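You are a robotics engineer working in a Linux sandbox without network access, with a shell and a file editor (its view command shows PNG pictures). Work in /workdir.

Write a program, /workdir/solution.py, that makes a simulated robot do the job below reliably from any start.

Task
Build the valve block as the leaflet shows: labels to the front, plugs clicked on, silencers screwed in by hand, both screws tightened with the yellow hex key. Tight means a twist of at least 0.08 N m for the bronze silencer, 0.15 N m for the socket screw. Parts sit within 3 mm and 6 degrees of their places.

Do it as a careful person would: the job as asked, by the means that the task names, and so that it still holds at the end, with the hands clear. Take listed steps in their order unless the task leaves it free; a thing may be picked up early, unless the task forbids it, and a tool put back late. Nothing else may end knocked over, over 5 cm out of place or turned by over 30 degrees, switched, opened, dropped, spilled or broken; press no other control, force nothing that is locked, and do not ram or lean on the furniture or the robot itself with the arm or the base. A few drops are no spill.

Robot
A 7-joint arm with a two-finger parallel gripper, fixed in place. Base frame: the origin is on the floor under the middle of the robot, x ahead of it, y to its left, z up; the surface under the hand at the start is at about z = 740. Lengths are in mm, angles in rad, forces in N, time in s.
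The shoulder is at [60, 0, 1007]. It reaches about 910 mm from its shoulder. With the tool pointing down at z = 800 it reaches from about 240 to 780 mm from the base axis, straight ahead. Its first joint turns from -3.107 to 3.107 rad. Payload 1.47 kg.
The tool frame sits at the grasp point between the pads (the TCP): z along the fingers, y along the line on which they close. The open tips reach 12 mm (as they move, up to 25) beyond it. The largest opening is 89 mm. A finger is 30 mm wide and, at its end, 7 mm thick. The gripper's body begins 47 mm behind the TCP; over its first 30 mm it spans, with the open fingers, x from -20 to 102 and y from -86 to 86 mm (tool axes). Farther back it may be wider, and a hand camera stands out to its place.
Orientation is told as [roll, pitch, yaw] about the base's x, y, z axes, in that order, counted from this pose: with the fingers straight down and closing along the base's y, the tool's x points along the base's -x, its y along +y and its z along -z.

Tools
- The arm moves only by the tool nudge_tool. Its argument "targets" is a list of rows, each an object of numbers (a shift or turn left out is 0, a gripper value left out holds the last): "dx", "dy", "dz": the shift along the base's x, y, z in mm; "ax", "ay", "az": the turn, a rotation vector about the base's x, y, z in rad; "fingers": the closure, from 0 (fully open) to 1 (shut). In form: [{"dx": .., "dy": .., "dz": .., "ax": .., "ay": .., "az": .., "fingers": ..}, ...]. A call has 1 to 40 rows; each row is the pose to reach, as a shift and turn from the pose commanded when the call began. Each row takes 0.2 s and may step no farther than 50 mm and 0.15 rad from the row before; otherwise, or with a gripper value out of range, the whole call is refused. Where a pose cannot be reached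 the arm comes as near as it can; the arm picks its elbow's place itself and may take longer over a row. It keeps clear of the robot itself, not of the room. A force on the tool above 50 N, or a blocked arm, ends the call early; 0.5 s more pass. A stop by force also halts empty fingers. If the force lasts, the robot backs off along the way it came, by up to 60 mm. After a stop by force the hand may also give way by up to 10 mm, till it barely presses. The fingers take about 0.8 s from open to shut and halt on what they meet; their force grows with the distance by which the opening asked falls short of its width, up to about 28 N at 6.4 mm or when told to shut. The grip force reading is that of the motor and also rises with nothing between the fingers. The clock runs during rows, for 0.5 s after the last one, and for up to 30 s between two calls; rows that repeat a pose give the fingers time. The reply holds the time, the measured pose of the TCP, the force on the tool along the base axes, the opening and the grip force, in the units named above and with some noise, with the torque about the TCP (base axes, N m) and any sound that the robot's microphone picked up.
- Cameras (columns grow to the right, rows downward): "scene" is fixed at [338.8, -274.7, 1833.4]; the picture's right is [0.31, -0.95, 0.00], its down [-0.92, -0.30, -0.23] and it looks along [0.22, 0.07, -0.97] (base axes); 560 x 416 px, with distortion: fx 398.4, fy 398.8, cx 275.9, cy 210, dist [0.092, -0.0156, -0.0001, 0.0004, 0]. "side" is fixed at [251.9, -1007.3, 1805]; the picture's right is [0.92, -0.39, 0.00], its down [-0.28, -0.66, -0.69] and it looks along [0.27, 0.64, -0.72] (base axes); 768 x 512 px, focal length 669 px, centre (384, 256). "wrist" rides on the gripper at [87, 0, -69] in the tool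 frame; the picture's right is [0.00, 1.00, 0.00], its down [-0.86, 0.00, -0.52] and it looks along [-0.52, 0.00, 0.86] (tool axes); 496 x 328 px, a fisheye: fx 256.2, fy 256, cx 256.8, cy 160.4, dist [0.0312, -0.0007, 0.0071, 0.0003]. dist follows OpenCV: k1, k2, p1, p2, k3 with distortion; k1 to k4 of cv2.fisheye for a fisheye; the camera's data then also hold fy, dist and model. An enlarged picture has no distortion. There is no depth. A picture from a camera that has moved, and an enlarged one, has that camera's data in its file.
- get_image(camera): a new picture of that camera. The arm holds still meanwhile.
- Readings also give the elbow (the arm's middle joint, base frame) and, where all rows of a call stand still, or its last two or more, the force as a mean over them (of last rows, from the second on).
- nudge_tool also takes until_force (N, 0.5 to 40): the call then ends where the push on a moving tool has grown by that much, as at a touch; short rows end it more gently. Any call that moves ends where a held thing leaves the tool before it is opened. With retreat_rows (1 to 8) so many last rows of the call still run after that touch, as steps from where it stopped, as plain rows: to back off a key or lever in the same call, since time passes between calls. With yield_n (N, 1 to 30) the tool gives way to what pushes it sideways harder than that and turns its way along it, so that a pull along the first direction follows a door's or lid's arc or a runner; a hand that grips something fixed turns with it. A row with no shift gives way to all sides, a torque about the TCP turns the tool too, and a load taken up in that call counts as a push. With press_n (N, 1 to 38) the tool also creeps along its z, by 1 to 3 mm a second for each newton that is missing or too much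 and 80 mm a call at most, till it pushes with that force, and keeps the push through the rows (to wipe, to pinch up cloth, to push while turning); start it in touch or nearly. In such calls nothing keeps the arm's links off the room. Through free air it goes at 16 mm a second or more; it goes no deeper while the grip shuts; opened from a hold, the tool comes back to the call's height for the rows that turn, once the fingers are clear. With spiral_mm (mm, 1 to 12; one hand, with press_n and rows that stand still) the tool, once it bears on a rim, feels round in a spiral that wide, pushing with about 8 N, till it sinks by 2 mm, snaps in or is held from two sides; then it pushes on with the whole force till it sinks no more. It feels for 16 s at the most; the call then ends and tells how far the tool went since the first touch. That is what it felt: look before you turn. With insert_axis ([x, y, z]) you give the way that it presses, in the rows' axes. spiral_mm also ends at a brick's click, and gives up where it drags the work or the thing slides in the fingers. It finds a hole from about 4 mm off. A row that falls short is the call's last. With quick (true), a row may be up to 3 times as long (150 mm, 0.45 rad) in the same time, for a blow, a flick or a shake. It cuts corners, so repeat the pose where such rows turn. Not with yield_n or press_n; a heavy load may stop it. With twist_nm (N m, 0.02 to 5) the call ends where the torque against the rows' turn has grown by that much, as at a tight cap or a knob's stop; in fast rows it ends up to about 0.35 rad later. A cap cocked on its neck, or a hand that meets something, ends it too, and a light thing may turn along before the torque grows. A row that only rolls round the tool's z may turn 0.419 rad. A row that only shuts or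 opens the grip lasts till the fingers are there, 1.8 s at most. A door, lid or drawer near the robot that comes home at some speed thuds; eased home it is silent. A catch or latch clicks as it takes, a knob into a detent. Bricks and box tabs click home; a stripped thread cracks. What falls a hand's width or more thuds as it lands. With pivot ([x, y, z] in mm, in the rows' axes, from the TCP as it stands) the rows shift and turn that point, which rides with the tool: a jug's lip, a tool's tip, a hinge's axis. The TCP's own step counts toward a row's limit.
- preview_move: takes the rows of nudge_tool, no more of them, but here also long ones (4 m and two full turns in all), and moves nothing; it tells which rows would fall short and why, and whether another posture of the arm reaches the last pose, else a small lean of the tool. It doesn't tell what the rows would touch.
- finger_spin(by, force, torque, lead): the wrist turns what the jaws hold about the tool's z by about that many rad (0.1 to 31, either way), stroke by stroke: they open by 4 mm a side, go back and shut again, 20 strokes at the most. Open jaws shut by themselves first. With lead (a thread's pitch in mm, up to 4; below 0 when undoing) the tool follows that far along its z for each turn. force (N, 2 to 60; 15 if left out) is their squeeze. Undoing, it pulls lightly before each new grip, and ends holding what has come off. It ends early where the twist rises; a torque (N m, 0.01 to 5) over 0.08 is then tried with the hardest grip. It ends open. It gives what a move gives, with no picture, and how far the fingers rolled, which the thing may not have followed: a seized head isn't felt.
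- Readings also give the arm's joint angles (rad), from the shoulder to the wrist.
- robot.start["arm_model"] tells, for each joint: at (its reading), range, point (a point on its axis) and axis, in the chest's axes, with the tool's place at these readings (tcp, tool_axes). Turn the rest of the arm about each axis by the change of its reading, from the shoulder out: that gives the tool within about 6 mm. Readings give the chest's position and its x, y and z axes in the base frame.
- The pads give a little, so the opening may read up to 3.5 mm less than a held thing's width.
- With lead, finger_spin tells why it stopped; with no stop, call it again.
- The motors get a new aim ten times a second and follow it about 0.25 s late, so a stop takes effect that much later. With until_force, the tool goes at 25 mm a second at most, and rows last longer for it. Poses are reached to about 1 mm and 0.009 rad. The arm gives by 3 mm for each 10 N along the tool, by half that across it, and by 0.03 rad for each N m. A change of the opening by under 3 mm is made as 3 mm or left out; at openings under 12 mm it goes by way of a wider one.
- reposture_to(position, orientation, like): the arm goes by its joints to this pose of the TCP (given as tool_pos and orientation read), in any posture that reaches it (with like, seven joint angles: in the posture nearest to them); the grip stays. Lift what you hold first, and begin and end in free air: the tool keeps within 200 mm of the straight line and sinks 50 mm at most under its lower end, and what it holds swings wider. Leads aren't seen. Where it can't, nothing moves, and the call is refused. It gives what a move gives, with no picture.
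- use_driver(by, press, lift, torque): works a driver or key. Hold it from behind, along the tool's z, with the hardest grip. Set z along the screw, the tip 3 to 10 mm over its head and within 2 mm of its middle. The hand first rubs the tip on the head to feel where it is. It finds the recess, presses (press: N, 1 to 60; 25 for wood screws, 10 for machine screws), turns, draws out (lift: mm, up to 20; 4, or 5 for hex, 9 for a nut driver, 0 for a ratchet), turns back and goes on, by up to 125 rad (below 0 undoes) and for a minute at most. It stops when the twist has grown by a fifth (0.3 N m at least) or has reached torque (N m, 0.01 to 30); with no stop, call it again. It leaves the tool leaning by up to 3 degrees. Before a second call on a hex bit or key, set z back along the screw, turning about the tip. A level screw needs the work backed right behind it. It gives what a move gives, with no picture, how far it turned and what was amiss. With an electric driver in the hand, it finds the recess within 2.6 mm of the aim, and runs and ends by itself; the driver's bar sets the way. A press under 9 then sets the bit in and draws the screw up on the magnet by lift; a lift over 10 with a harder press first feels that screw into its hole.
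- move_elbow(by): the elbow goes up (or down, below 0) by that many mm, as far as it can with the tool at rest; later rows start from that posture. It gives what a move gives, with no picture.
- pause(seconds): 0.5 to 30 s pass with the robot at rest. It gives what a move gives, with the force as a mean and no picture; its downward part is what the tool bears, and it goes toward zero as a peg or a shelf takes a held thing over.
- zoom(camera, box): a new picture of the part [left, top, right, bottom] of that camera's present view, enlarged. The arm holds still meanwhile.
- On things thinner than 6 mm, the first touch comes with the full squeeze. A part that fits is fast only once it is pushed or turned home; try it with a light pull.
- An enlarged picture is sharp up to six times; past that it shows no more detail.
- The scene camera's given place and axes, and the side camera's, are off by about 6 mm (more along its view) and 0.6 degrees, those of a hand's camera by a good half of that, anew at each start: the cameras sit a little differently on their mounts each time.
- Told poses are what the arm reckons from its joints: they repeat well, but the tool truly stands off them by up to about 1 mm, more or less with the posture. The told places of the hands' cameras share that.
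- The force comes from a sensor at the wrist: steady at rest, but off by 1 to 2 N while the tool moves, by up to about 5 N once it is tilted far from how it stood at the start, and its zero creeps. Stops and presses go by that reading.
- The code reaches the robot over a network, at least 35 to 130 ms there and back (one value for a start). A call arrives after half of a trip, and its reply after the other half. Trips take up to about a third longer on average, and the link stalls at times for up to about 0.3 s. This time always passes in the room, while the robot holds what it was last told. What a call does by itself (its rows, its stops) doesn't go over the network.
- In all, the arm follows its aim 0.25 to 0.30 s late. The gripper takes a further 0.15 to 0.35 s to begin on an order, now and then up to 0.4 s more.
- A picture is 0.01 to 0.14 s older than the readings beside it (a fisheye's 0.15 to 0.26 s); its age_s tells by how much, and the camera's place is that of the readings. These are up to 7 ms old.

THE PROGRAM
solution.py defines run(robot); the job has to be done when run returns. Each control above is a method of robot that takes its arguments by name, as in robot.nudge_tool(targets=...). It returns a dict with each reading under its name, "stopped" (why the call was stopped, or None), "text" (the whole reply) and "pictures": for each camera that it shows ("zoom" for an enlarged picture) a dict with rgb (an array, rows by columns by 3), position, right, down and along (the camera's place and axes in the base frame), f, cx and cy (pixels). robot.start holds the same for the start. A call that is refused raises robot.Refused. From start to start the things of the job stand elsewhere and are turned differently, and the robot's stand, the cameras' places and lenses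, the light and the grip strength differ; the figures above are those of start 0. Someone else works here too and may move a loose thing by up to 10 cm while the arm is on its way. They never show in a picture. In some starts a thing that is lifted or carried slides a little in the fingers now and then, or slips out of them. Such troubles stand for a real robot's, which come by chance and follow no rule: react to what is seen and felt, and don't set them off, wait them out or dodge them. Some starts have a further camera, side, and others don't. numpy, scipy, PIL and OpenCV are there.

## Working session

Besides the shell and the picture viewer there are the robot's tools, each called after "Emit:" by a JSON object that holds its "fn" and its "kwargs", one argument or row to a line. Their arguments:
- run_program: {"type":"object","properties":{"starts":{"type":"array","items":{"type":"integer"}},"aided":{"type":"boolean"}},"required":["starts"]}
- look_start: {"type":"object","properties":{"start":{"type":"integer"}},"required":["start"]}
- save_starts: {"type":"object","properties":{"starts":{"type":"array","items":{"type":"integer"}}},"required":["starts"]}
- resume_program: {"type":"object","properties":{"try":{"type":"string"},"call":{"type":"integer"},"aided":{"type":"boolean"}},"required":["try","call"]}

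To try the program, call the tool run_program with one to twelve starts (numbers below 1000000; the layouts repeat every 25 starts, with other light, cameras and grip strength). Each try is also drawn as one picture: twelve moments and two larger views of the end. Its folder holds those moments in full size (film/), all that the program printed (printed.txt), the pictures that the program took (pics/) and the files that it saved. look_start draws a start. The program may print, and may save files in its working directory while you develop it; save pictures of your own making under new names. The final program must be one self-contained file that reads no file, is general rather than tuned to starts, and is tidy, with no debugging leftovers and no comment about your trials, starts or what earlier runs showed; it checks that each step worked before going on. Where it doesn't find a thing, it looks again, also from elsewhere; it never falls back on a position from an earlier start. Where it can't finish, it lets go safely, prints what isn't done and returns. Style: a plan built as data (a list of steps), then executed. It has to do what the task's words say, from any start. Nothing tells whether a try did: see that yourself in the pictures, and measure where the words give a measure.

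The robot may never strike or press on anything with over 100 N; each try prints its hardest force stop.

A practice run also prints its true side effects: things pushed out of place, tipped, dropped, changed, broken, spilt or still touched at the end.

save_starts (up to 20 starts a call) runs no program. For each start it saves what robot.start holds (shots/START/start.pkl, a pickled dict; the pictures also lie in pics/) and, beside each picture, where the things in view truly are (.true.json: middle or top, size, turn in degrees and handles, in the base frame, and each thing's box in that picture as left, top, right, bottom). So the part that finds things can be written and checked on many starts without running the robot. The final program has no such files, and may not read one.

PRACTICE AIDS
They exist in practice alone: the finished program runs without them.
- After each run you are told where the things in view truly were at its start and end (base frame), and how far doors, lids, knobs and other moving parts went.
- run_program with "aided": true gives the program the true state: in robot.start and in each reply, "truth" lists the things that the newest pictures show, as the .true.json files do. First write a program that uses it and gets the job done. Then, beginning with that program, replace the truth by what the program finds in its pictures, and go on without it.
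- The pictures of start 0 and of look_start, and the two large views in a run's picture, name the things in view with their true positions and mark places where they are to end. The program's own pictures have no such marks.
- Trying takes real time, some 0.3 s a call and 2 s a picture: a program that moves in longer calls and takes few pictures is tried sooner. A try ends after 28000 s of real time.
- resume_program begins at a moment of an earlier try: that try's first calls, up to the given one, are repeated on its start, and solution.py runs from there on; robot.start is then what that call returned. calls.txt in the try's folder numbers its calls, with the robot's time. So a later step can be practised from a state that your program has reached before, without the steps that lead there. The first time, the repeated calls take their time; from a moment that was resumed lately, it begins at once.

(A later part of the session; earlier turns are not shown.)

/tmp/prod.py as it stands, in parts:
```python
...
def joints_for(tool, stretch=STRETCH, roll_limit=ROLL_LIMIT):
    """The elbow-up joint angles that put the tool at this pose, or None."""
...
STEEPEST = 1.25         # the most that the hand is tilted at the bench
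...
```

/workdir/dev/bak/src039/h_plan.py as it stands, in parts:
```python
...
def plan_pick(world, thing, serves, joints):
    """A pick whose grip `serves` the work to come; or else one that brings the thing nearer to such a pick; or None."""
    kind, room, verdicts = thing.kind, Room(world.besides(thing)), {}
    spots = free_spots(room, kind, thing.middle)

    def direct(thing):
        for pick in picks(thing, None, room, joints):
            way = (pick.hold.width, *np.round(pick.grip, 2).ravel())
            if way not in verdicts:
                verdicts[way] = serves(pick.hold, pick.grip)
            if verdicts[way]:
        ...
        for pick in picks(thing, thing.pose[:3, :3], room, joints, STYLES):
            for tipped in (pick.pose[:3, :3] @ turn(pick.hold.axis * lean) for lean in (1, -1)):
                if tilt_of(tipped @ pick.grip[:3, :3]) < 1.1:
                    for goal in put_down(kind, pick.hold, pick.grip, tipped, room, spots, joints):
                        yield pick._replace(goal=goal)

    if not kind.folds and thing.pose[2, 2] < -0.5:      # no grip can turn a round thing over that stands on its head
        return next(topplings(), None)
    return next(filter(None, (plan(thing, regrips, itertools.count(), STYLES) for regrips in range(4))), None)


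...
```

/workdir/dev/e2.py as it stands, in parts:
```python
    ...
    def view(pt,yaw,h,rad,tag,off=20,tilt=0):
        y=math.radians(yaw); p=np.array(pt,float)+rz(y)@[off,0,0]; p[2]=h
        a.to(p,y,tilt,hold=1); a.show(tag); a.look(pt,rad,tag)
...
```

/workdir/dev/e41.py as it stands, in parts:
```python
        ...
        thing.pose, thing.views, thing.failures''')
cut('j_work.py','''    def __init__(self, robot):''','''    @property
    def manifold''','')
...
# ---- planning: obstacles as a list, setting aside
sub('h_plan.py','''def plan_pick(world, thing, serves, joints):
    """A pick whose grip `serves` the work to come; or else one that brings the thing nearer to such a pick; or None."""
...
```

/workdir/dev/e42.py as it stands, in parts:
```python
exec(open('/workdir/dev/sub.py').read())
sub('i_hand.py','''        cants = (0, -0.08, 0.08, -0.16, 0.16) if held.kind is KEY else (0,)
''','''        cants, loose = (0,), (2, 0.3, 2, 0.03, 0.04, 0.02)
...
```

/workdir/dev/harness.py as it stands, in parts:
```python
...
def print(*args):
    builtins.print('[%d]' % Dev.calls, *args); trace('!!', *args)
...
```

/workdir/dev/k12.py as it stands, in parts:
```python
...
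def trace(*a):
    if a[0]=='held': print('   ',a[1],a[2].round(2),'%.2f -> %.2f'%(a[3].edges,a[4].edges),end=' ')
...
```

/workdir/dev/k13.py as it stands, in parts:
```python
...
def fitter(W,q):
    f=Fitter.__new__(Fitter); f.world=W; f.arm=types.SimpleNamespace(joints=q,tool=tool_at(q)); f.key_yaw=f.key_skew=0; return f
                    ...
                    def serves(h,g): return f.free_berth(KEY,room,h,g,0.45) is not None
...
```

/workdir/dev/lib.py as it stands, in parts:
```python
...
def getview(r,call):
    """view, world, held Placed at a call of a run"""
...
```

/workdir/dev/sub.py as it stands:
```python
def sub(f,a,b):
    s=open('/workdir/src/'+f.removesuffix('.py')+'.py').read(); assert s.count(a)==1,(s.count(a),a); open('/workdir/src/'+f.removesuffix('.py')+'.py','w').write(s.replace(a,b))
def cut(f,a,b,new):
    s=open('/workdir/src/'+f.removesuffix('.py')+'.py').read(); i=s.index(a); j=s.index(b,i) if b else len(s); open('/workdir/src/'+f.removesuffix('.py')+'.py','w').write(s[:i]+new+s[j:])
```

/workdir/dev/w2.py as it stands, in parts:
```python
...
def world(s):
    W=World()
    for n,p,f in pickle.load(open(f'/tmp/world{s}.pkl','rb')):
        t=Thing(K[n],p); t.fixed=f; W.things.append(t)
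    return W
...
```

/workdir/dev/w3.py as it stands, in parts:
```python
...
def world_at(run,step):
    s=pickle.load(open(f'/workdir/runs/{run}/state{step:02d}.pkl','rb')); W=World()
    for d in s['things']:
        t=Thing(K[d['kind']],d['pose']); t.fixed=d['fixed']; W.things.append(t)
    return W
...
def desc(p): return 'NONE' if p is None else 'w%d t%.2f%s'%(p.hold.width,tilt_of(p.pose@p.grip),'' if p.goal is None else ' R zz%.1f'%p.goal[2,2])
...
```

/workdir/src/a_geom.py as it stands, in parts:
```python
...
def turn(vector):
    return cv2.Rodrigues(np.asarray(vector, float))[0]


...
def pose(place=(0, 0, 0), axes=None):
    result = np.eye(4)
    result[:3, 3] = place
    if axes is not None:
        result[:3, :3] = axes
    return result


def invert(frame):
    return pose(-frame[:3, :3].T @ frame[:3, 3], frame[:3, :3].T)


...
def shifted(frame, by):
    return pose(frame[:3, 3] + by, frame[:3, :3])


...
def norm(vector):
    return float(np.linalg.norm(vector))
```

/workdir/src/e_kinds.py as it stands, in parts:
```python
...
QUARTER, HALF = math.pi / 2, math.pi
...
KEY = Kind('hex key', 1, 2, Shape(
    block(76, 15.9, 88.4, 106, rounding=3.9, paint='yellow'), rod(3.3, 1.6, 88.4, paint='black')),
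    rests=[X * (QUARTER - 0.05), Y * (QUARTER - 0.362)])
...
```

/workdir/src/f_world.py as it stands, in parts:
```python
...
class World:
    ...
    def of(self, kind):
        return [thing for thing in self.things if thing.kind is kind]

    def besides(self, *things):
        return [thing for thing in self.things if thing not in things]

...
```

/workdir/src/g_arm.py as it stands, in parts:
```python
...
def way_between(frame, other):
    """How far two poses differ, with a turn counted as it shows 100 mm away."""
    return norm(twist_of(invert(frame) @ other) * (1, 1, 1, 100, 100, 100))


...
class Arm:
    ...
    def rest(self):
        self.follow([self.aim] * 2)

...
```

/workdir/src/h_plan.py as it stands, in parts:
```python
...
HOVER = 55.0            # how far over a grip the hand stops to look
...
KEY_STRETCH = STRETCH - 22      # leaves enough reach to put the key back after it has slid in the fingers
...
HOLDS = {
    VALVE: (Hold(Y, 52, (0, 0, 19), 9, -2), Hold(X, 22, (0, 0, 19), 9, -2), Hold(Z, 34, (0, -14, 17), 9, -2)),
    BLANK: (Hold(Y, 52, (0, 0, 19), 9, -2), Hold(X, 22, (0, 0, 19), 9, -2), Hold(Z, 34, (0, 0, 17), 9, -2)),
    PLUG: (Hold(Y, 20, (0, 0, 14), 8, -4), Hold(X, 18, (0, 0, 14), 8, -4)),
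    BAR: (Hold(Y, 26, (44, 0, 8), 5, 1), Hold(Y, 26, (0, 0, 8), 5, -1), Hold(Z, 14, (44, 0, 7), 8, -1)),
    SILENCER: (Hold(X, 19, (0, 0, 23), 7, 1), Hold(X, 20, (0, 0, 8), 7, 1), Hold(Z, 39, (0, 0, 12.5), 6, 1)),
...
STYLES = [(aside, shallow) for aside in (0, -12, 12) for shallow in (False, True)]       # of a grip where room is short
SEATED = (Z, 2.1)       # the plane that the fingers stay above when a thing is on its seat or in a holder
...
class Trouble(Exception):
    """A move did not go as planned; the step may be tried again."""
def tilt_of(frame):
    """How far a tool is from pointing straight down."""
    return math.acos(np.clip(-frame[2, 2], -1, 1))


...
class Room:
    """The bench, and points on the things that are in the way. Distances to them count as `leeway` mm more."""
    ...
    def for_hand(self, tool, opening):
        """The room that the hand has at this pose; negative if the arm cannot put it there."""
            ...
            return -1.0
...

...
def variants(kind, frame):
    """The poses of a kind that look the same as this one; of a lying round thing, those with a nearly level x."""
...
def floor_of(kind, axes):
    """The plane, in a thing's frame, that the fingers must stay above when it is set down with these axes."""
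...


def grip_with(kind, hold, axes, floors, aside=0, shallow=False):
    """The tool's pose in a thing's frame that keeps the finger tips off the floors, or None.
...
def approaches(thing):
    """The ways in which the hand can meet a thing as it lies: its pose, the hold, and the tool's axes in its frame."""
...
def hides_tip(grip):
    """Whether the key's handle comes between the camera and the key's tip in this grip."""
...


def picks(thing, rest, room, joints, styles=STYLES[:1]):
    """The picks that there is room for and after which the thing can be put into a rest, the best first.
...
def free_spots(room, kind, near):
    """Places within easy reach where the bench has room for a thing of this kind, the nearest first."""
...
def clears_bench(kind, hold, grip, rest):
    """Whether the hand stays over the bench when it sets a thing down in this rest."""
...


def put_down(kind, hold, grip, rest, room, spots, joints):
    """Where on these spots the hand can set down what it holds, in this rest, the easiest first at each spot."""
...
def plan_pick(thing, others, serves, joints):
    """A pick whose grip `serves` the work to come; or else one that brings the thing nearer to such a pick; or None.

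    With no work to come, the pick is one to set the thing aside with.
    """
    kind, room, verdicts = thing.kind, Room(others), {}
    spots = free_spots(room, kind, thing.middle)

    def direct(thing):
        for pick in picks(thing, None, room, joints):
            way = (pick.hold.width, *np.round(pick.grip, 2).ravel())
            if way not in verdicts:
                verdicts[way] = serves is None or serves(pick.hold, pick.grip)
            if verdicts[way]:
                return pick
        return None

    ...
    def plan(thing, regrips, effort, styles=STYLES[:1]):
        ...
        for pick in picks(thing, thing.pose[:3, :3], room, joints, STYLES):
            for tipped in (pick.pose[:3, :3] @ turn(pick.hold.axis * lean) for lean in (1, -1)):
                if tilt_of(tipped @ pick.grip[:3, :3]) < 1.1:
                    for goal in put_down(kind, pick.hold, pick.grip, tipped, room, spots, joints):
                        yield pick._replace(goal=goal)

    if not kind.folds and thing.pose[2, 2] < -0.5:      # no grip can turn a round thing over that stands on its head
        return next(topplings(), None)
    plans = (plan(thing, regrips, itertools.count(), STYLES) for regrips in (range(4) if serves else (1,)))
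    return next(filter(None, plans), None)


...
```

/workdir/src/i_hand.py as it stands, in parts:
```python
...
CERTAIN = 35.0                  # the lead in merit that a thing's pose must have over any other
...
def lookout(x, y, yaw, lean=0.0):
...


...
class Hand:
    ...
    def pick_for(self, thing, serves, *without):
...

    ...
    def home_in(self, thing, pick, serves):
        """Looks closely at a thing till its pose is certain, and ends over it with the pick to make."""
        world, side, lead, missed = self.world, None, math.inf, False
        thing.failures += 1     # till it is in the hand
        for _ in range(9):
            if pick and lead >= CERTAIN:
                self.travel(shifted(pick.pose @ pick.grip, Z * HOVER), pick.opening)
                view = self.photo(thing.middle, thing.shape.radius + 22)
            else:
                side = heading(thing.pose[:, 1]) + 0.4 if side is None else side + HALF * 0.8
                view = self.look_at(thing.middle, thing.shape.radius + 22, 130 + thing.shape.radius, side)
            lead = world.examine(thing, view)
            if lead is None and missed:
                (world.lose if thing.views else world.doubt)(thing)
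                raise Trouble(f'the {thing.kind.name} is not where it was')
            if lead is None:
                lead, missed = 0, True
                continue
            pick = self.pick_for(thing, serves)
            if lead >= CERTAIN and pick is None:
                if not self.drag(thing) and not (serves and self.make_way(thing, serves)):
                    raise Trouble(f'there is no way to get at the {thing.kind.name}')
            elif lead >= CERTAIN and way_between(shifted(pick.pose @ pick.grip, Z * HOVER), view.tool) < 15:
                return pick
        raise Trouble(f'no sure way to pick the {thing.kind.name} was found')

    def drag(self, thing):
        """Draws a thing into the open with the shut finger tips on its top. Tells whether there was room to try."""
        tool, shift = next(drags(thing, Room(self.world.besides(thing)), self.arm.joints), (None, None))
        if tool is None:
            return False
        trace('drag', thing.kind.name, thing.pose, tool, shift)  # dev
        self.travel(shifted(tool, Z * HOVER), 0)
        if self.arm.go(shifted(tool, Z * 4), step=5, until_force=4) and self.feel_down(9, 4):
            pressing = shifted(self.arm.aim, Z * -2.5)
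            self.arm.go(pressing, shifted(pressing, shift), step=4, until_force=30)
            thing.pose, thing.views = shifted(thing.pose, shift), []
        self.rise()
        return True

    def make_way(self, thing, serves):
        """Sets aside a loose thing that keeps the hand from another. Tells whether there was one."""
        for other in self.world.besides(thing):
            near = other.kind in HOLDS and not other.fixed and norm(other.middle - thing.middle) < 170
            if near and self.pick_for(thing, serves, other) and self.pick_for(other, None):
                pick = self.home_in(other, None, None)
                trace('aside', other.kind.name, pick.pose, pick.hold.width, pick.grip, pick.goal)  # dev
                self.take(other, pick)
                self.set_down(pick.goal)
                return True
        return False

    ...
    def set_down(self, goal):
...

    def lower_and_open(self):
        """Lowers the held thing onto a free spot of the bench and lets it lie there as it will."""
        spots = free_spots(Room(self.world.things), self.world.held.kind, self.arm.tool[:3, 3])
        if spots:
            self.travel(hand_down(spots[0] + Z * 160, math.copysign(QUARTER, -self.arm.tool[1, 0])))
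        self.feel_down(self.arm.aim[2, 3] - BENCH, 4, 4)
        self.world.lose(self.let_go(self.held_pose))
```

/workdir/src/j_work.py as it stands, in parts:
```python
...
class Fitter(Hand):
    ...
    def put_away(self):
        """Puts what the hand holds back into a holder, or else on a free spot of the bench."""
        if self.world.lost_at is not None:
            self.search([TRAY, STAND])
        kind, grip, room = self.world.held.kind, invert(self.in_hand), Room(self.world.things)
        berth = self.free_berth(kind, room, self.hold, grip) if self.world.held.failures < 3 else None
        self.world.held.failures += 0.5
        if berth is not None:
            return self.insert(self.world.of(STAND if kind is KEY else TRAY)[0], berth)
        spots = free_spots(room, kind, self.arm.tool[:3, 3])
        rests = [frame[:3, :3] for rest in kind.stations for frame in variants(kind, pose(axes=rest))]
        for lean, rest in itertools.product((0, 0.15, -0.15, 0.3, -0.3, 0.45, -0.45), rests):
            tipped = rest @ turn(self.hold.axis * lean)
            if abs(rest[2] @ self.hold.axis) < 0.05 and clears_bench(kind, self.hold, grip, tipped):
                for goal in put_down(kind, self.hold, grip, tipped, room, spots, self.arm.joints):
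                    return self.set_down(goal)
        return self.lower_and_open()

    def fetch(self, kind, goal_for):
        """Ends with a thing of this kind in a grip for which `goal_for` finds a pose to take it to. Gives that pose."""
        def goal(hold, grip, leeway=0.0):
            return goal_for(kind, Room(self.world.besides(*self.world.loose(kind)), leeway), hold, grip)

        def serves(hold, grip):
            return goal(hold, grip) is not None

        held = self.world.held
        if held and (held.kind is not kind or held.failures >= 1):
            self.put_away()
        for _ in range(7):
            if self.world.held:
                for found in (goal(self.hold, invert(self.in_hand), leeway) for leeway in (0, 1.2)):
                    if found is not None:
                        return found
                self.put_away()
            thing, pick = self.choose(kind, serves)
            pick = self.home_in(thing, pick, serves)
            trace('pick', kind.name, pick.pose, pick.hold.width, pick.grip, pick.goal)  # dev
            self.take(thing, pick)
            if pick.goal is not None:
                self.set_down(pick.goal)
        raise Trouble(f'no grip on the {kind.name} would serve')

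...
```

```bash
cd /workdir; cat > dev/k14.py <<'E'
exec(open('/workdir/dev/w3.py').read().split("if __name__")[0])
q=joints_for(lookout(600,10,QUARTER))
v,W,held=getview('039_start210',606); key=W.of(KEY)[0]; room=Room(W.besides(key)); rest=KEY.stations[0]
for frame,hold,axes in approaches(key):
    if hold is not HOLDS[KEY][0]: continue
    grip=grip_with(KEY,hold,axes,[floor_of(KEY,frame[:3,:3]),SEATED,floor_of(KEY,rest)])
    if grip is None: continue
    t=frame@grip
    print('tilt %.2f rest tilt %.2f hides %d'%(tilt_of(t),tilt_of(rest@axes),hides_tip(grip)),t[:3,2].round(2),t[:3,0].round(2),joints_for(t,KEY_STRETCH) is not None,joints_for(t,roll_limit=4) is not None,round(room.for_hand(t,89)),clears_bench(KEY,hold,grip,rest))
print([desc(p) for p in picks(key,rest,room,q,STYLES)][:10])
for run in sorted(glob.glob('/workdir/runs/03[79]_start*/state20.pkl')):
    run=run.split('/')[-2]; W=world_at(run,20); key=W.of(KEY)[0]; print(run,desc(plan_pick(key,W.besides(key),None,q)))
E
python3 dev/k14.py
```

```text
tilt 0.00 rest tilt 1.52 hides 0 [-0.  0. -1.] [-0.81  0.59  0.  ] False True -1 False
tilt 0.09 rest tilt 1.61 hides 0 [-0.07  0.05 -1.  ] [-0.81  0.58  0.09] False True -1 False
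tilt 1.22 rest tilt 0.30 hides 0 [ 0.76 -0.55 -0.34] [-0.28  0.2  -0.94] False False -1 True
tilt 1.13 rest tilt 0.39 hides 0 [ 0.73 -0.53 -0.42] [-0.34  0.25 -0.91] False False -1 True
tilt 1.05 rest tilt 0.47 hides 0 [ 0.7  -0.51 -0.5 ] [-0.41  0.29 -0.87] False False -1 True
tilt 0.96 rest tilt 0.56 hides 0 [ 0.66 -0.48 -0.57] [-0.47  0.34 -0.82] False False -1 True
tilt 0.87 rest tilt 0.65 hides 0 [ 0.62 -0.45 -0.64] [-0.52  0.38 -0.77] False False -1 True
tilt 0.78 rest tilt 0.74 hides 0 [ 0.57 -0.41 -0.71] [-0.57  0.41 -0.71] False False -1 True
tilt 0.70 rest tilt 0.82 hides 0 [ 0.52 -0.38 -0.77] [-0.62  0.45 -0.64] False False -1 True
tilt 0.61 rest tilt 0.91 hides 0 [ 0.46 -0.34 -0.82] [-0.66  0.48 -0.57] False False -1 True
tilt 0.52 rest tilt 1.00 hides 0 [ 0.4  -0.29 -0.87] [-0.7   0.51 -0.5 ] False False -1 True
tilt 0.44 rest tilt 1.08 hides 0 [ 0.34 -0.25 -0.91] [-0.73  0.53 -0.42] False True -1 True
tilt 0.35 rest tilt 1.17 hides 0 [ 0.28 -0.2  -0.94] [-0.76  0.55 -0.34] False True -1 True
tilt 0.26 rest tilt 1.26 hides 0 [ 0.21 -0.15 -0.97] [-0.78  0.57 -0.26] False True -1 True
tilt 0.17 rest tilt 1.35 hides 0 [ 0.14 -0.1  -0.98] [-0.8   0.58 -0.17] False True -1 False
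tilt 0.09 rest tilt 1.43 hides 0 [ 0.07 -0.05 -1.  ] [-0.81  0.58 -0.09] False True -1 False
tilt 0.00 rest tilt 1.52 hides 0 [-0.  0. -1.] [ 0.81 -0.59 -0.  ] True True 30 False
tilt 0.09 rest tilt 1.61 hides 0 [-0.07  0.05 -1.  ] [ 0.81 -0.58 -0.09] False True 30 False
tilt 1.22 rest tilt 0.30 hides 0 [ 0.76 -0.55 -0.34] [ 0.28 -0.2   0.94] False False -1 True
tilt 1.13 rest tilt 0.39 hides 0 [ 0.73 -0.53 -0.42] [ 0.34 -0.25  0.91] False False -1 True
tilt 1.05 rest tilt 0.47 hides 0 [ 0.7  -0.51 -0.5 ] [ 0.41 -0.29  0.87] False False -1 True
tilt 0.96 rest tilt 0.56 hides 0 [ 0.66 -0.48 -0.57] [ 0.47 -0.34  0.82] False False -1 True
tilt 0.87 rest tilt 0.65 hides 0 [ 0.62 -0.45 -0.64] [ 0.52 -0.38  0.77] False False -1 False
tilt 0.78 rest tilt 0.74 hides 1 [ 0.57 -0.41 -0.71] [ 0.57 -0.41  0.71] False False -1 False
tilt 0.70 rest tilt 0.82 hides 1 [ 0.52 -0.38 -0.77] [ 0.62 -0.45  0.64] False False -1 False
tilt 0.61 rest tilt 0.91 hides 0 [ 0.46 -0.34 -0.82] [ 0.66 -0.48  0.57] False False -1 False
tilt 0.52 rest tilt 1.00 hides 0 [ 0.4  -0.29 -0.87] [ 0.7  -0.51  0.5 ] False False -1 False
tilt 0.44 rest tilt 1.08 hides 0 [ 0.34 -0.25 -0.91] [ 0.73 -0.53  0.42] True True 30 False
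tilt 0.35 rest tilt 1.17 hides 0 [ 0.28 -0.2  -0.94] [ 0.76 -0.55  0.34] True True 30 False
tilt 0.26 rest tilt 1.26 hides 0 [ 0.21 -0.15 -0.97] [ 0.78 -0.57  0.26] True True 30 False
tilt 0.17 rest tilt 1.35 hides 0 [ 0.14 -0.1  -0.98] [ 0.8  -0.58  0.17] True True 30 False
tilt 0.09 rest tilt 1.43 hides 0 [ 0.07 -0.05 -1.  ] [ 0.81 -0.58  0.09] True True 30 False
tilt 0.00 rest tilt 1.52 hides 0 [-0.  0. -1.] [ 0.81 -0.59 -0.  ] False True 30 False
tilt 0.09 rest tilt 1.61 hides 0 [ 0.07 -0.05 -1.  ] [ 0.81 -0.58  0.09] True True 30 False
tilt 1.22 rest tilt 0.30 hides 0 [-0.76  0.55 -0.34] [ 0.28 -0.2  -0.94] False False -1 True
tilt 1.14 rest tilt 0.39 hides 0 [-0.73  0.53 -0.42] [ 0.34 -0.25 -0.91] False False -1 True
tilt 1.05 rest tilt 0.47 hides 0 [-0.7   0.51 -0.5 ] [ 0.4  -0.29 -0.87] False False -1 True
tilt 0.96 rest tilt 0.56 hides 0 [-0.66  0.48 -0.57] [ 0.46 -0.34 -0.82] False False -1 True
tilt 0.87 rest tilt 0.65 hides 0 [-0.62  0.45 -0.64] [ 0.52 -0.38 -0.77] False False -1 True
tilt 0.79 rest tilt 0.74 hides 0 [-0.57  0.41 -0.71] [ 0.57 -0.41 -0.71] False False -1 True
tilt 0.70 rest tilt 0.82 hides 0 [-0.52  0.38 -0.77] [ 0.62 -0.45 -0.64] False False -1 True
tilt 0.61 rest tilt 0.91 hides 0 [-0.47  0.34 -0.82] [ 0.66 -0.48 -0.57] False False -1 True
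tilt 0.52 rest tilt 1.00 hides 0 [-0.41  0.29 -0.87] [ 0.7  -0.51 -0.5 ] False False -1 True
tilt 0.44 rest tilt 1.08 hides 0 [-0.34  0.25 -0.91] [ 0.73 -0.53 -0.42] False False -1 True
tilt 0.35 rest tilt 1.17 hides 0 [-0.28  0.2  -0.94] [ 0.76 -0.55 -0.34] False False -1 True
tilt 0.26 rest tilt 1.26 hides 0 [-0.21  0.15 -0.97] [ 0.78 -0.57 -0.26] False False -1 True
tilt 0.18 rest tilt 1.35 hides 0 [-0.14  0.1  -0.98] [ 0.8  -0.58 -0.17] False False -1 False
tilt 0.09 rest tilt 1.43 hides 0 [-0.07  0.05 -1.  ] [ 0.81 -0.58 -0.09] False False -1 False
tilt 0.00 rest tilt 1.52 hides 0 [-0.  0. -1.] [-0.81  0.59  0.  ] False True -1 False
tilt 0.09 rest tilt 1.61 hides 0 [ 0.07 -0.05 -1.  ] [-0.81  0.58 -0.09] False True -1 False
tilt 1.22 rest tilt 0.30 hides 0 [-0.76  0.55 -0.34] [-0.28  0.2   0.94] False False -1 True
tilt 1.14 rest tilt 0.39 hides 0 [-0.73  0.53 -0.42] [-0.34  0.25  0.91] False False -1 True
tilt 1.05 rest tilt 0.47 hides 0 [-0.7   0.51 -0.5 ] [-0.4   0.29  0.87] False False -1 True
tilt 0.96 rest tilt 0.56 hides 0 [-0.66  0.48 -0.57] [-0.46  0.34  0.82] False False -1 True
tilt 0.87 rest tilt 0.65 hides 0 [-0.62  0.45 -0.64] [-0.52  0.38  0.77] False False -1 False
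tilt 0.79 rest tilt 0.74 hides 1 [-0.57  0.41 -0.71] [-0.57  0.41  0.71] False False -1 False
tilt 0.70 rest tilt 0.82 hides 1 [-0.52  0.38 -0.77] [-0.62  0.45  0.64] False False -1 False
tilt 0.61 rest tilt 0.91 hides 0 [-0.47  0.34 -0.82] [-0.66  0.48  0.57] False False -1 False
tilt 0.52 rest tilt 1.00 hides 0 [-0.41  0.29 -0.87] [-0.7   0.51  0.5 ] False False -1 False
tilt 0.44 rest tilt 1.08 hides 0 [-0.34  0.25 -0.91] [-0.73  0.53  0.42] False False -1 False
tilt 0.35 rest tilt 1.17 hides 0 [-0.28  0.2  -0.94] [-0.76  0.55  0.34] False False -1 False
tilt 0.26 rest tilt 1.26 hides 0 [-0.21  0.15 -0.97] [-0.78  0.57  0.26] False False -1 False
tilt 0.18 rest tilt 1.35 hides 0 [-0.14  0.1  -0.98] [-0.8   0.58  0.17] False False -1 False
tilt 0.09 rest tilt 1.43 hides 0 [-0.07  0.05 -1.  ] [-0.81  0.58  0.09] False False -1 False
['w76 t0.44', 'w76 t0.35', 'w76 t0.26', 'w76 t0.17', 'w76 t0.09', 'w7 t0.26', 'w76 t0.00', 'w7 t0.17', 'w7 t0.09', 'w76 t0.09']
037_start201 w76 t0.70 R zz0.0
037_start212 w76 t0.96 R zz0.0
037_start213 w76 t0.52 R zz0.0
037_start214 w76 t0.70 R zz0.0
037_start216 w76 t0.70 R zz0.0
037_start223 NONE
037_start224 w76 t0.52 R zz0.0
039_start202 NONE
039_start203 w76 t0.52 R zz0.0
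039_start204 w76 t0.96 R zz0.0
039_start206 NONE
039_start207 w76 t0.26 R zz0.0
039_start208 w76 t0.52 R zz0.0
039_start209 NONE
039_start211 w76 t0.61 R zz0.0
039_start217 w76 t0.96 R zz0.0
039_start218 w76 t0.96 R zz0.0
039_start225 NONE
```

```bash
cd /workdir; cat > dev/e43.py <<'E'
exec(open('/workdir/dev/sub.py').read())
sub('h_plan.py','''    """A pick whose grip `serves` the work to come; or else one that brings the thing nearer to such a pick; or None.

    With no work to come, the pick is one to set the thing aside with.
    """
''','''    """A pick whose grip `serves` the work to come; or else one that brings the thing nearer to such a pick; or None."""
''')
sub('h_plan.py','serves is None or serves(pick.hold, pick.grip)','serves(pick.hold, pick.grip)')
sub('h_plan.py','''    plans = (plan(thing, regrips, itertools.count(), STYLES) for regrips in (range(4) if serves else (1,)))
    return next(filter(None, plans), None)''','''    return next(filter(None, (plan(thing, regrips, itertools.count(), STYLES) for regrips in range(4))), None)''')
sub('i_hand.py','''            if lead >= CERTAIN and pick is None:
                if not self.drag(thing) and not (serves and self.make_way(thing, serves)):
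                    raise Trouble(f'there is no way to get at the {thing.kind.name}')
            elif lead >= CERTAIN and way_between(shifted(pick.pose @ pick.grip, Z * HOVER), view.tool) < 15:
                return pick
''','''            if lead < CERTAIN:
                continue
            if pick and way_between(shifted(pick.pose @ pick.grip, Z * HOVER), view.tool) < 15:
                return pick
            if not (pick or self.drag(thing) or self.make_way(thing, serves)):
                raise Trouble(f'there is no way to get at the {thing.kind.name}')
''')
cut('i_hand.py','''        for other in self.world.besides(thing):
            near =''','''        return False

    def take''','''        def anyhow(*_):
            return True

        for other in self.world.besides(thing):
            near = other.kind in HOLDS and not other.fixed and norm(other.middle - thing.middle) < 170
            pick = near and self.pick_for(thing, serves, other) and self.pick_for(other, anyhow)
            if pick:
                trace('aside', other.kind.name, pick.pose, pick.hold.width, pick.grip, pick.goal)  # dev
                self.take(other, self.home_in(other, pick, anyhow))
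                self.lay_down()
                return True
''')
cut('j_work.py','''        spots = free_spots(room, kind, self.arm.tool[:3, 3])
        rests =''','''    def fetch(''','''        return self.lay_down()

''')
sub('i_hand.py','''    def lower_and_open(self):''','''    def lay_down(self):
        """Sets the held thing on a free spot of the bench, as nearly in one of its rests as the grip allows."""
        kind, grip, room = self.world.held.kind, invert(self.in_hand), Room(self.world.things)
        spots = free_spots(room, kind, self.arm.tool[:3, 3])
        rests = [frame[:3, :3] for rest in kind.stations for frame in variants(kind, pose(axes=rest))]
        for lean, rest in itertools.product((0, 0.15, -0.15, 0.3, -0.3, 0.45, -0.45), rests):
            tipped = rest @ turn(self.hold.axis * lean)
            if abs(rest[2] @ self.hold.axis) < 0.05 and clears_bench(kind, self.hold, grip, tipped):
                for goal in put_down(kind, self.hold, grip, tipped, room, spots, self.arm.joints):
                    return self.set_down(goal)
        return self.lower_and_open()

    def lower_and_open(self):''')
E
python3 dev/e43.py; grep -n "def put_away" -A14 src/j_work.py; cat > dev/k15.py <<'E'
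exec(open('/workdir/dev/k13.py').read().split("if sys.argv")[0])
def trial(W,name):
    f=fitter(W,q); key=W.of(KEY)[0]; p=f.pick_for(key,lambda *a:True); W.things.remove(key); W.held=key; f.hold,f.in_hand=p.hold,invert(p.grip); f.arm.tool=p.pose@p.grip
    f.set_down=lambda g: print(name,desc(p),'set',g[:3,3].round(),'zz %.2f'%g[2,2],'tilt %.2f'%tilt_of(g@p.grip)); f.lower_and_open=lambda: print(name,desc(p),'LOWER'); f.lay_down()
trial(getview('039_start210',606)[1],'210')
for run in sorted(glob.glob('/workdir/runs/03[79]_start*/state20.pkl')): trial(world_at(run.split('/')[-2],20),run.split('/')[-2])
E
python3 dev/k15.py
```

```text
192:    def put_away(self):
193-        """Puts what the hand holds back into a holder, or else on a free spot of the bench."""
194-        if self.world.lost_at is not None:
195-            self.search([TRAY, STAND])
196-        kind, grip, room = self.world.held.kind, invert(self.in_hand), Room(self.world.things)
197-        berth = self.free_berth(kind, room, self.hold, grip) if self.world.held.failures < 3 else None
198-        self.world.held.failures += 0.5
199-        if berth is not None:
200-            return self.insert(self.world.of(STAND if kind is KEY else TRAY)[0], berth)
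201-        return self.lay_down()
202-
203-    def fetch(self, kind, goal_for):
204-        """Ends with a thing of this kind in a grip for which `goal_for` finds a pose to take it to. Gives that pose."""
205-        def goal(hold, grip, leeway=0.0):
206-            return goal_for(kind, Room(self.world.besides(*self.world.loose(kind)), leeway), hold, grip)
210 w76 t0.09 set [ 425. -284.  742.] zz 0.34 tilt 1.31
037_start201 w76 t0.00 set [ 425. -284.  742.] zz 0.34 tilt 1.22
037_start212 w76 t0.09 set [ 460. -295.  743.] zz 0.20 tilt 1.28
037_start213 w76 t0.00 set [ 645. -295.  742.] zz 0.34 tilt 1.22
037_start214 w76 t0.18 set [ 425. -284.  742.] zz 0.34 tilt 1.40
037_start216 w76 t0.09 set [ 424. -288.  743.] zz 0.20 tilt 1.28
037_start223 w76 t0.35 set [ 427. -121.  742.] zz 0.48 tilt 0.72
037_start224 w76 t0.26 set [ 600. -340.  742.] zz 0.48 tilt 0.81
039_start202 w76 t0.00 set [ 460. -331.  742.] zz 0.34 tilt 1.22
039_start203 w76 t0.35 set [ 460. -155.  742.] zz 0.48 tilt 0.72
039_start204 w76 t0.09 set [ 567. -333.  743.] zz 0.20 tilt 1.28
039_start206 w76 t0.00 set [ 425. -284.  742.] zz 0.34 tilt 1.22
039_start207 w76 t0.00 set [ 425. -124.  742.] zz 0.34 tilt 1.22
039_start208 w76 t0.18 set [ 460. -411.  742.] zz 0.34 tilt 1.40
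039_start209 w76 t0.09 set [ 425. -244.  742.] zz 0.34 tilt 1.31
039_start211 w76 t0.44 set [ 560. -340.  742.] zz 0.48 tilt 1.51
039_start217 w76 t0.35 set [ 427. -319.  742.] zz 0.48 tilt 1.42
039_start218 w76 t0.00 set [ 385. -324.  742.] zz 0.34 tilt 1.22
039_start225 w16 t0.52 set [ 376. -355.  743.] zz 0.35 tilt 0.69
```

```bash
cd /workdir; cat > dev/e44.py <<'E'
exec(open('/workdir/dev/sub.py').read())
sub('i_hand.py','''            if abs(rest[2] @ self.hold.axis) < 0.05 and clears_bench(kind, self.hold, grip, tipped):
''','''            gentle = abs(rest[2] @ self.hold.axis) < 0.05 and tilt_of(tipped @ grip[:3, :3]) <= STEEPEST
            if gentle and clears_bench(kind, self.hold, grip, tipped):
''')
E
python3 dev/e44.py; python3 dev/k15.py; python3 dev/build.py prod out=/tmp/prod.py; python3 -m pyflakes /tmp/prod.py 2>&1 | head; awk 'length>120' /tmp/prod.py; python3 dev/build.py; python3 -c "
import ast;ast.parse(open('/workdir/solution.py').read())"; diff -r dev/bak/src039 src | grep -c '^[<>]'; sed -n '/def sight(/,/def find_tip/p;/def enter(/,/def insert/p' src/j_work.py
```

```text
210 w76 t0.09 set [ 427. -279.  742.] zz 0.48 tilt 1.16
037_start201 w76 t0.00 set [ 425. -284.  742.] zz 0.34 tilt 1.22
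037_start212 w76 t0.09 set [ 425. -284.  742.] zz 0.34 tilt 1.13
037_start213 w76 t0.00 set [ 645. -295.  742.] zz 0.34 tilt 1.22
037_start214 w76 t0.18 set [ 427. -279.  742.] zz 0.48 tilt 1.25
037_start216 w76 t0.09 set [ 425. -284.  742.] zz 0.34 tilt 1.13
037_start223 w76 t0.35 set [ 427. -121.  742.] zz 0.48 tilt 0.72
037_start224 w76 t0.26 set [ 600. -340.  742.] zz 0.48 tilt 0.81
039_start202 w76 t0.00 set [ 460. -331.  742.] zz 0.34 tilt 1.22
039_start203 w76 t0.35 set [ 460. -155.  742.] zz 0.48 tilt 0.72
039_start204 w76 t0.09 set [ 435. -465.  742.] zz 0.34 tilt 1.13
039_start206 w76 t0.00 set [ 425. -284.  742.] zz 0.34 tilt 1.22
039_start207 w76 t0.00 set [ 425. -124.  742.] zz 0.34 tilt 1.22
039_start208 w76 t0.18 set [ 381. -353.  742.] zz 0.48 tilt 1.25
039_start209 w76 t0.09 set [ 427. -239.  742.] zz 0.48 tilt 1.16
039_start211 w76 t0.44 set [ 560. -340.  742.] zz 0.48 tilt 0.63
039_start217 w76 t0.35 set [ 460. -155.  742.] zz 0.48 tilt 0.72
039_start218 w76 t0.00 set [ 385. -324.  742.] zz 0.34 tilt 1.22
039_start225 w16 t0.52 set [ 376. -355.  743.] zz 0.35 tilt 0.69
2150 lines
unused: [] []
long lines: 0
python3.13: No module named pyflakes
        return found if proof.paint > 0.5 and proof.paint + proof.edges > (1.25 if proof.edges > 0.5 else 1.35) else None
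2238 lines
176
    def sight(self, base, seat, way, height_known):
        """From one picture, corrects the held thing's pose, and gives the seat as it lies on its base."""
        held = self.world.held
        if held.kind is KEY:        # its black tip shows only against the bar or beside the holder's hole
            self.move(shifted(self.arm.aim, ((seat - self.held_pose)[:3, 3] + self.landing(seat, way)) * (1, 1, 0)))
        middle = (carry(self.held_pose, held.kind.heart if held.kind is BAR else Z * 10) + carry(seat, Z * way.rim)) / 2
        view = self.photo(middle, 0.7 * held.shape.radius + 28)
        screens = [*self.world.besides(base), Placed(held.shape, self.held_pose)]
        frame, proof = settle(base.shape, base.pose, view, LOCAL, pose(seat[:3, 3]), screens)
        trace('base', base.kind.name, (frame @ invert(base.pose) @ seat - seat)[:3, 3], proof)  # dev
        if not base.fixed and not sound(proof._replace(shown=1)):
            self.rise(20)
            self.world.lose(base)
            raise Trouble(f'the {base.kind.name} is not where it was')
        cant, swing = self.in_hand[1, 2], self.find_tip(view) if held.kind is KEY else 0
        drop = self.sight_held(view, height_known)
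        canted = held.kind is KEY and abs(self.in_hand[1, 2] - cant) > 0.07
        if drop > 2 and height_known or swing > 0.07 or canted:
            held.failures += 0.5 * canted
            self.rise(20)
            raise Trouble(f'the {held.kind.name} has slid in the fingers')
        return frame @ invert(base.pose) @ seat

    def find_tip(self, view):
    def enter(self, base, seat, way):
        """Tries the held thing at its seat, each time where the misses so far leave the best odds, till it goes in.

        Gives the seat as seen.
        """
        def caught(offsets):
            return np.exp(-np.square(np.square(offsets).sum(-1) / way.catch ** 2))

        odds = (1 + np.square(SPOTS).sum(1) / 0.8 ** 2) ** -2
        for _ in range(16):
            seen = self.sight(base, seat, way, bool(way.aside))
            spot = SPOTS[np.argmax(caught(SPOTS[:, None] - SPOTS) @ odds)]
            self.bring(shifted(seen, Z * (way.rim + 2.5) + spot))
            trace('over', spot, (self.held_pose - seen)[:3, 3])  # dev
            self.feel_down(way.rim + 6)
            odds *= 1 - 0.85 * caught(SPOTS - (self.held_pose - seen)[:3, 3] * (1, 1, 0))
            trace('tap', spot, (self.held_pose - seen)[:3, 3], self.arm.force)  # dev
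            if self.height_over(seat) > way.rim + 1:
                self.rests_at(seat, way.rim)
            else:
                if way.entry <= self.height_over(seat) < way.rim - 0.6:     # on the lead-in, down which a push takes it
                    self.feel_down(way.rim - way.entry + 4, 8)
                    trace('pushed', (self.held_pose - seen)[:3, 3], self.arm.force)  # dev
                if way is WAYS[KEY]:
                    self.seek_hexagon(seen, way)
            if self.height_over(seat) < way.entry:
                return seen
            self.lift(seat, way.rim + way.clear)
        self.rise()
        self.world.held.failures += 0.5
        raise Trouble(f'the {self.world.held.kind.name} does not go into its seat')

    def seek_hexagon(self, seat, way):
        """Turns the key, bearing lightly, till it drops into the socket or a sixth of a turn has gone by."""
        start = shifted(self.arm.aim, Z * -3)
        for angle in (0.37, 0.74, 1.11):
            if self.height_over(seat) < way.entry:
                return
            self.arm.go(swung(start, seat[:3, 3], Z * -angle), bend=0.1, twist_nm=0.15)
            trace('seek', self.height_over(seat), self.twist_about(seat[:3, 3]), self.arm.force, self.arm.stopped)  # dev
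            self.arm.go(swung(self.arm.aim, seat[:3, 3], Z * 0.06))     # under twist it neither sinks nor comes out
            trace('eased', self.height_over(seat), self.twist_about(seat[:3, 3]), self.arm.force)  # dev
            if self.arm.force[2] < 2:
                self.feel_down(way.rim)
                start[2, 3] = self.arm.aim[2, 3] - 3

    def insert(self, holder, berth):
```

```bash
cd /workdir; awk 'length>120 {print FILENAME": "FNR}' src/*.py; grep -n "proof.paint > 0.5" -B25 -A5 src/j_work.py
```

```text
src/f_world.py: 246
src/i_hand.py: 284
src/j_work.py: 158
src/j_work.py: 276
251-            if felt > goal:
252-                arm.go(swung(arm.aim, axis, Z * 0.05))
253-                return gone, True
254-            if not arrived or felt > 0.05:
255-                wary = gone + 0.2
256-        return gone, False
257-
258-    def swing(self, axis, angle):
259-        """Turns the hand, which is clear of the work, about an upright."""
260-        start = self.arm.aim
261-        rows = [swung(start, axis, Z * each) for each in np.linspace(0, angle, math.ceil(abs(angle) / 0.28) + 1)]
262-        if not self.arm.follow(rows[1:] + rows[-1:], quick=True):
263-            self.check_grip()
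264-            raise Trouble(f'the hand did not turn: {self.arm.stopped}')
265-
266-    def measure(self, thing, seat, slack, view):
267-        """Where a view shows a thing that should be on a seat, in the seat's frame; None if it is not there."""
268-        manifold, screens = self.manifold, self.world.besides(thing)
269-        seen = fit(manifold.shape, manifold.pose, [view], LOCAL, pose(seat[:3, 3]), 2.5, self.world.besides(manifold))
270-        drift = seen @ invert(manifold.pose)
271-        if norm((drift @ seat - seat)[:3, 3]) > 1.5:
272-            drift = np.eye(4)
273-        frame, proof = settle(thing.shape, drift @ thing.pose, view, slack, screens=screens)
274-        found = invert(drift @ seat) @ thing.kind.like(frame, seat)
275-        trace('measured', thing.kind.name, (drift @ seat - seat)[:3, 3], twist_of(found), proof)  # dev
276:        return found if proof.paint > 0.5 and proof.paint + proof.edges > (1.25 if proof.edges > 0.5 else 1.35) else None
277-
278-    def find_on(self, thing, seat, slack, within):
279-        """A thing's pose in its seat's frame, if it is seen within some mm of it, from here or from either end."""
280-        radius, along = thing.shape.radius + 22, heading(self.manifold.pose[:, 0])
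281-        looks = [functools.partial(self.look_at, thing.middle, radius, 110 + radius, along + side)
```

```bash
cd /workdir; wc -l src/*.py; cat dev/build.py
```

```text
    77 src/a_geom.py
   165 src/b_shape.py
    63 src/c_kin.py
   280 src/d_view.py
    88 src/e_kinds.py
   253 src/f_world.py
    72 src/g_arm.py
   342 src/h_plan.py
   340 src/i_hand.py
   448 src/j_work.py
    45 src/k_run.py
  2173 total
"""build.py [prod] | [last=N] [resume=RUN:STEP] [skip=a,b]"""
import sys,glob,subprocess
a=dict(x.split('=') if '=' in x else (x,1) for x in sys.argv[1:])
s=''.join(open(f).read() for f in sorted(glob.glob('/workdir/src/*.py')))
if 'prod' in a:
    s=''.join(l for l in s.splitlines(True) if not l.rstrip().endswith('# dev')); assert 'trace' not in s
else:
    r=a.get('resume'); r=r and (r.split(':')[0],int(r.split(':')[1]))
    s+='\nRESUME, LAST, SKIP = %r, %s, (%s)\n'%(r,a.get('last'),a['skip']+',' if 'skip' in a else '')+open('/workdir/dev/harness.py').read()
    if 'exp' in a: s+=open(a['exp']).read()
    if r:
        import pickle; print('resume at call',pickle.load(open('/workdir/runs/%s/state%02d.pkl'%r,'rb'))['calls'])
open(a.get('out','/workdir/solution.py'),'w').write(s); compile(s,'s','exec'); print(len(s.splitlines()),'lines')
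import ast,builtins,symtable,re
top=symtable.symtable(s,'s','exec'); G={x.get_name() for x in top.get_symbols() if x.is_assigned() or x.is_imported() or x.is_namespace()}|set(dir(builtins))
used=set()
def walk(t):
    for x in t.get_symbols():
        if x.is_referenced() and (x.is_global() or t is top):
            used.add(x.get_name())
            if x.get_name() not in G: print('UNDEFINED',x.get_name(),'in',t.get_name())
    for c in t.get_children(): walk(c)
walk(top)
tree=ast.parse(s); attrs={n.attr for n in ast.walk(tree) if isinstance(n,ast.Attribute) and isinstance(n.ctx,ast.Load)}
defs={n.name for n in ast.walk(tree) if isinstance(n,ast.FunctionDef)}|{n.attr for n in ast.walk(tree) if isinstance(n,ast.Attribute) and isinstance(n.ctx,ast.Store)}
for n in ast.walk(tree):
    if isinstance(n,ast.Attribute) and ast.unparse(n.value) in('self','self.arm','self.world','arm','world','view','room') and n.attr not in defs and n.attr not in('__dict__',): print('NO ATTR',ast.unparse(n))
if 'prod' in a:
    print('unused:',sorted((G-set(dir(builtins)))-used-{'run'}),sorted(n.name for c in tree.body if isinstance(c,ast.ClassDef) for n in c.body if isinstance(n,ast.FunctionDef) and n.name not in attrs and n.name[0]!='_'))
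    print('long lines:',sum(len(l)>130 for l in s.splitlines()))
```

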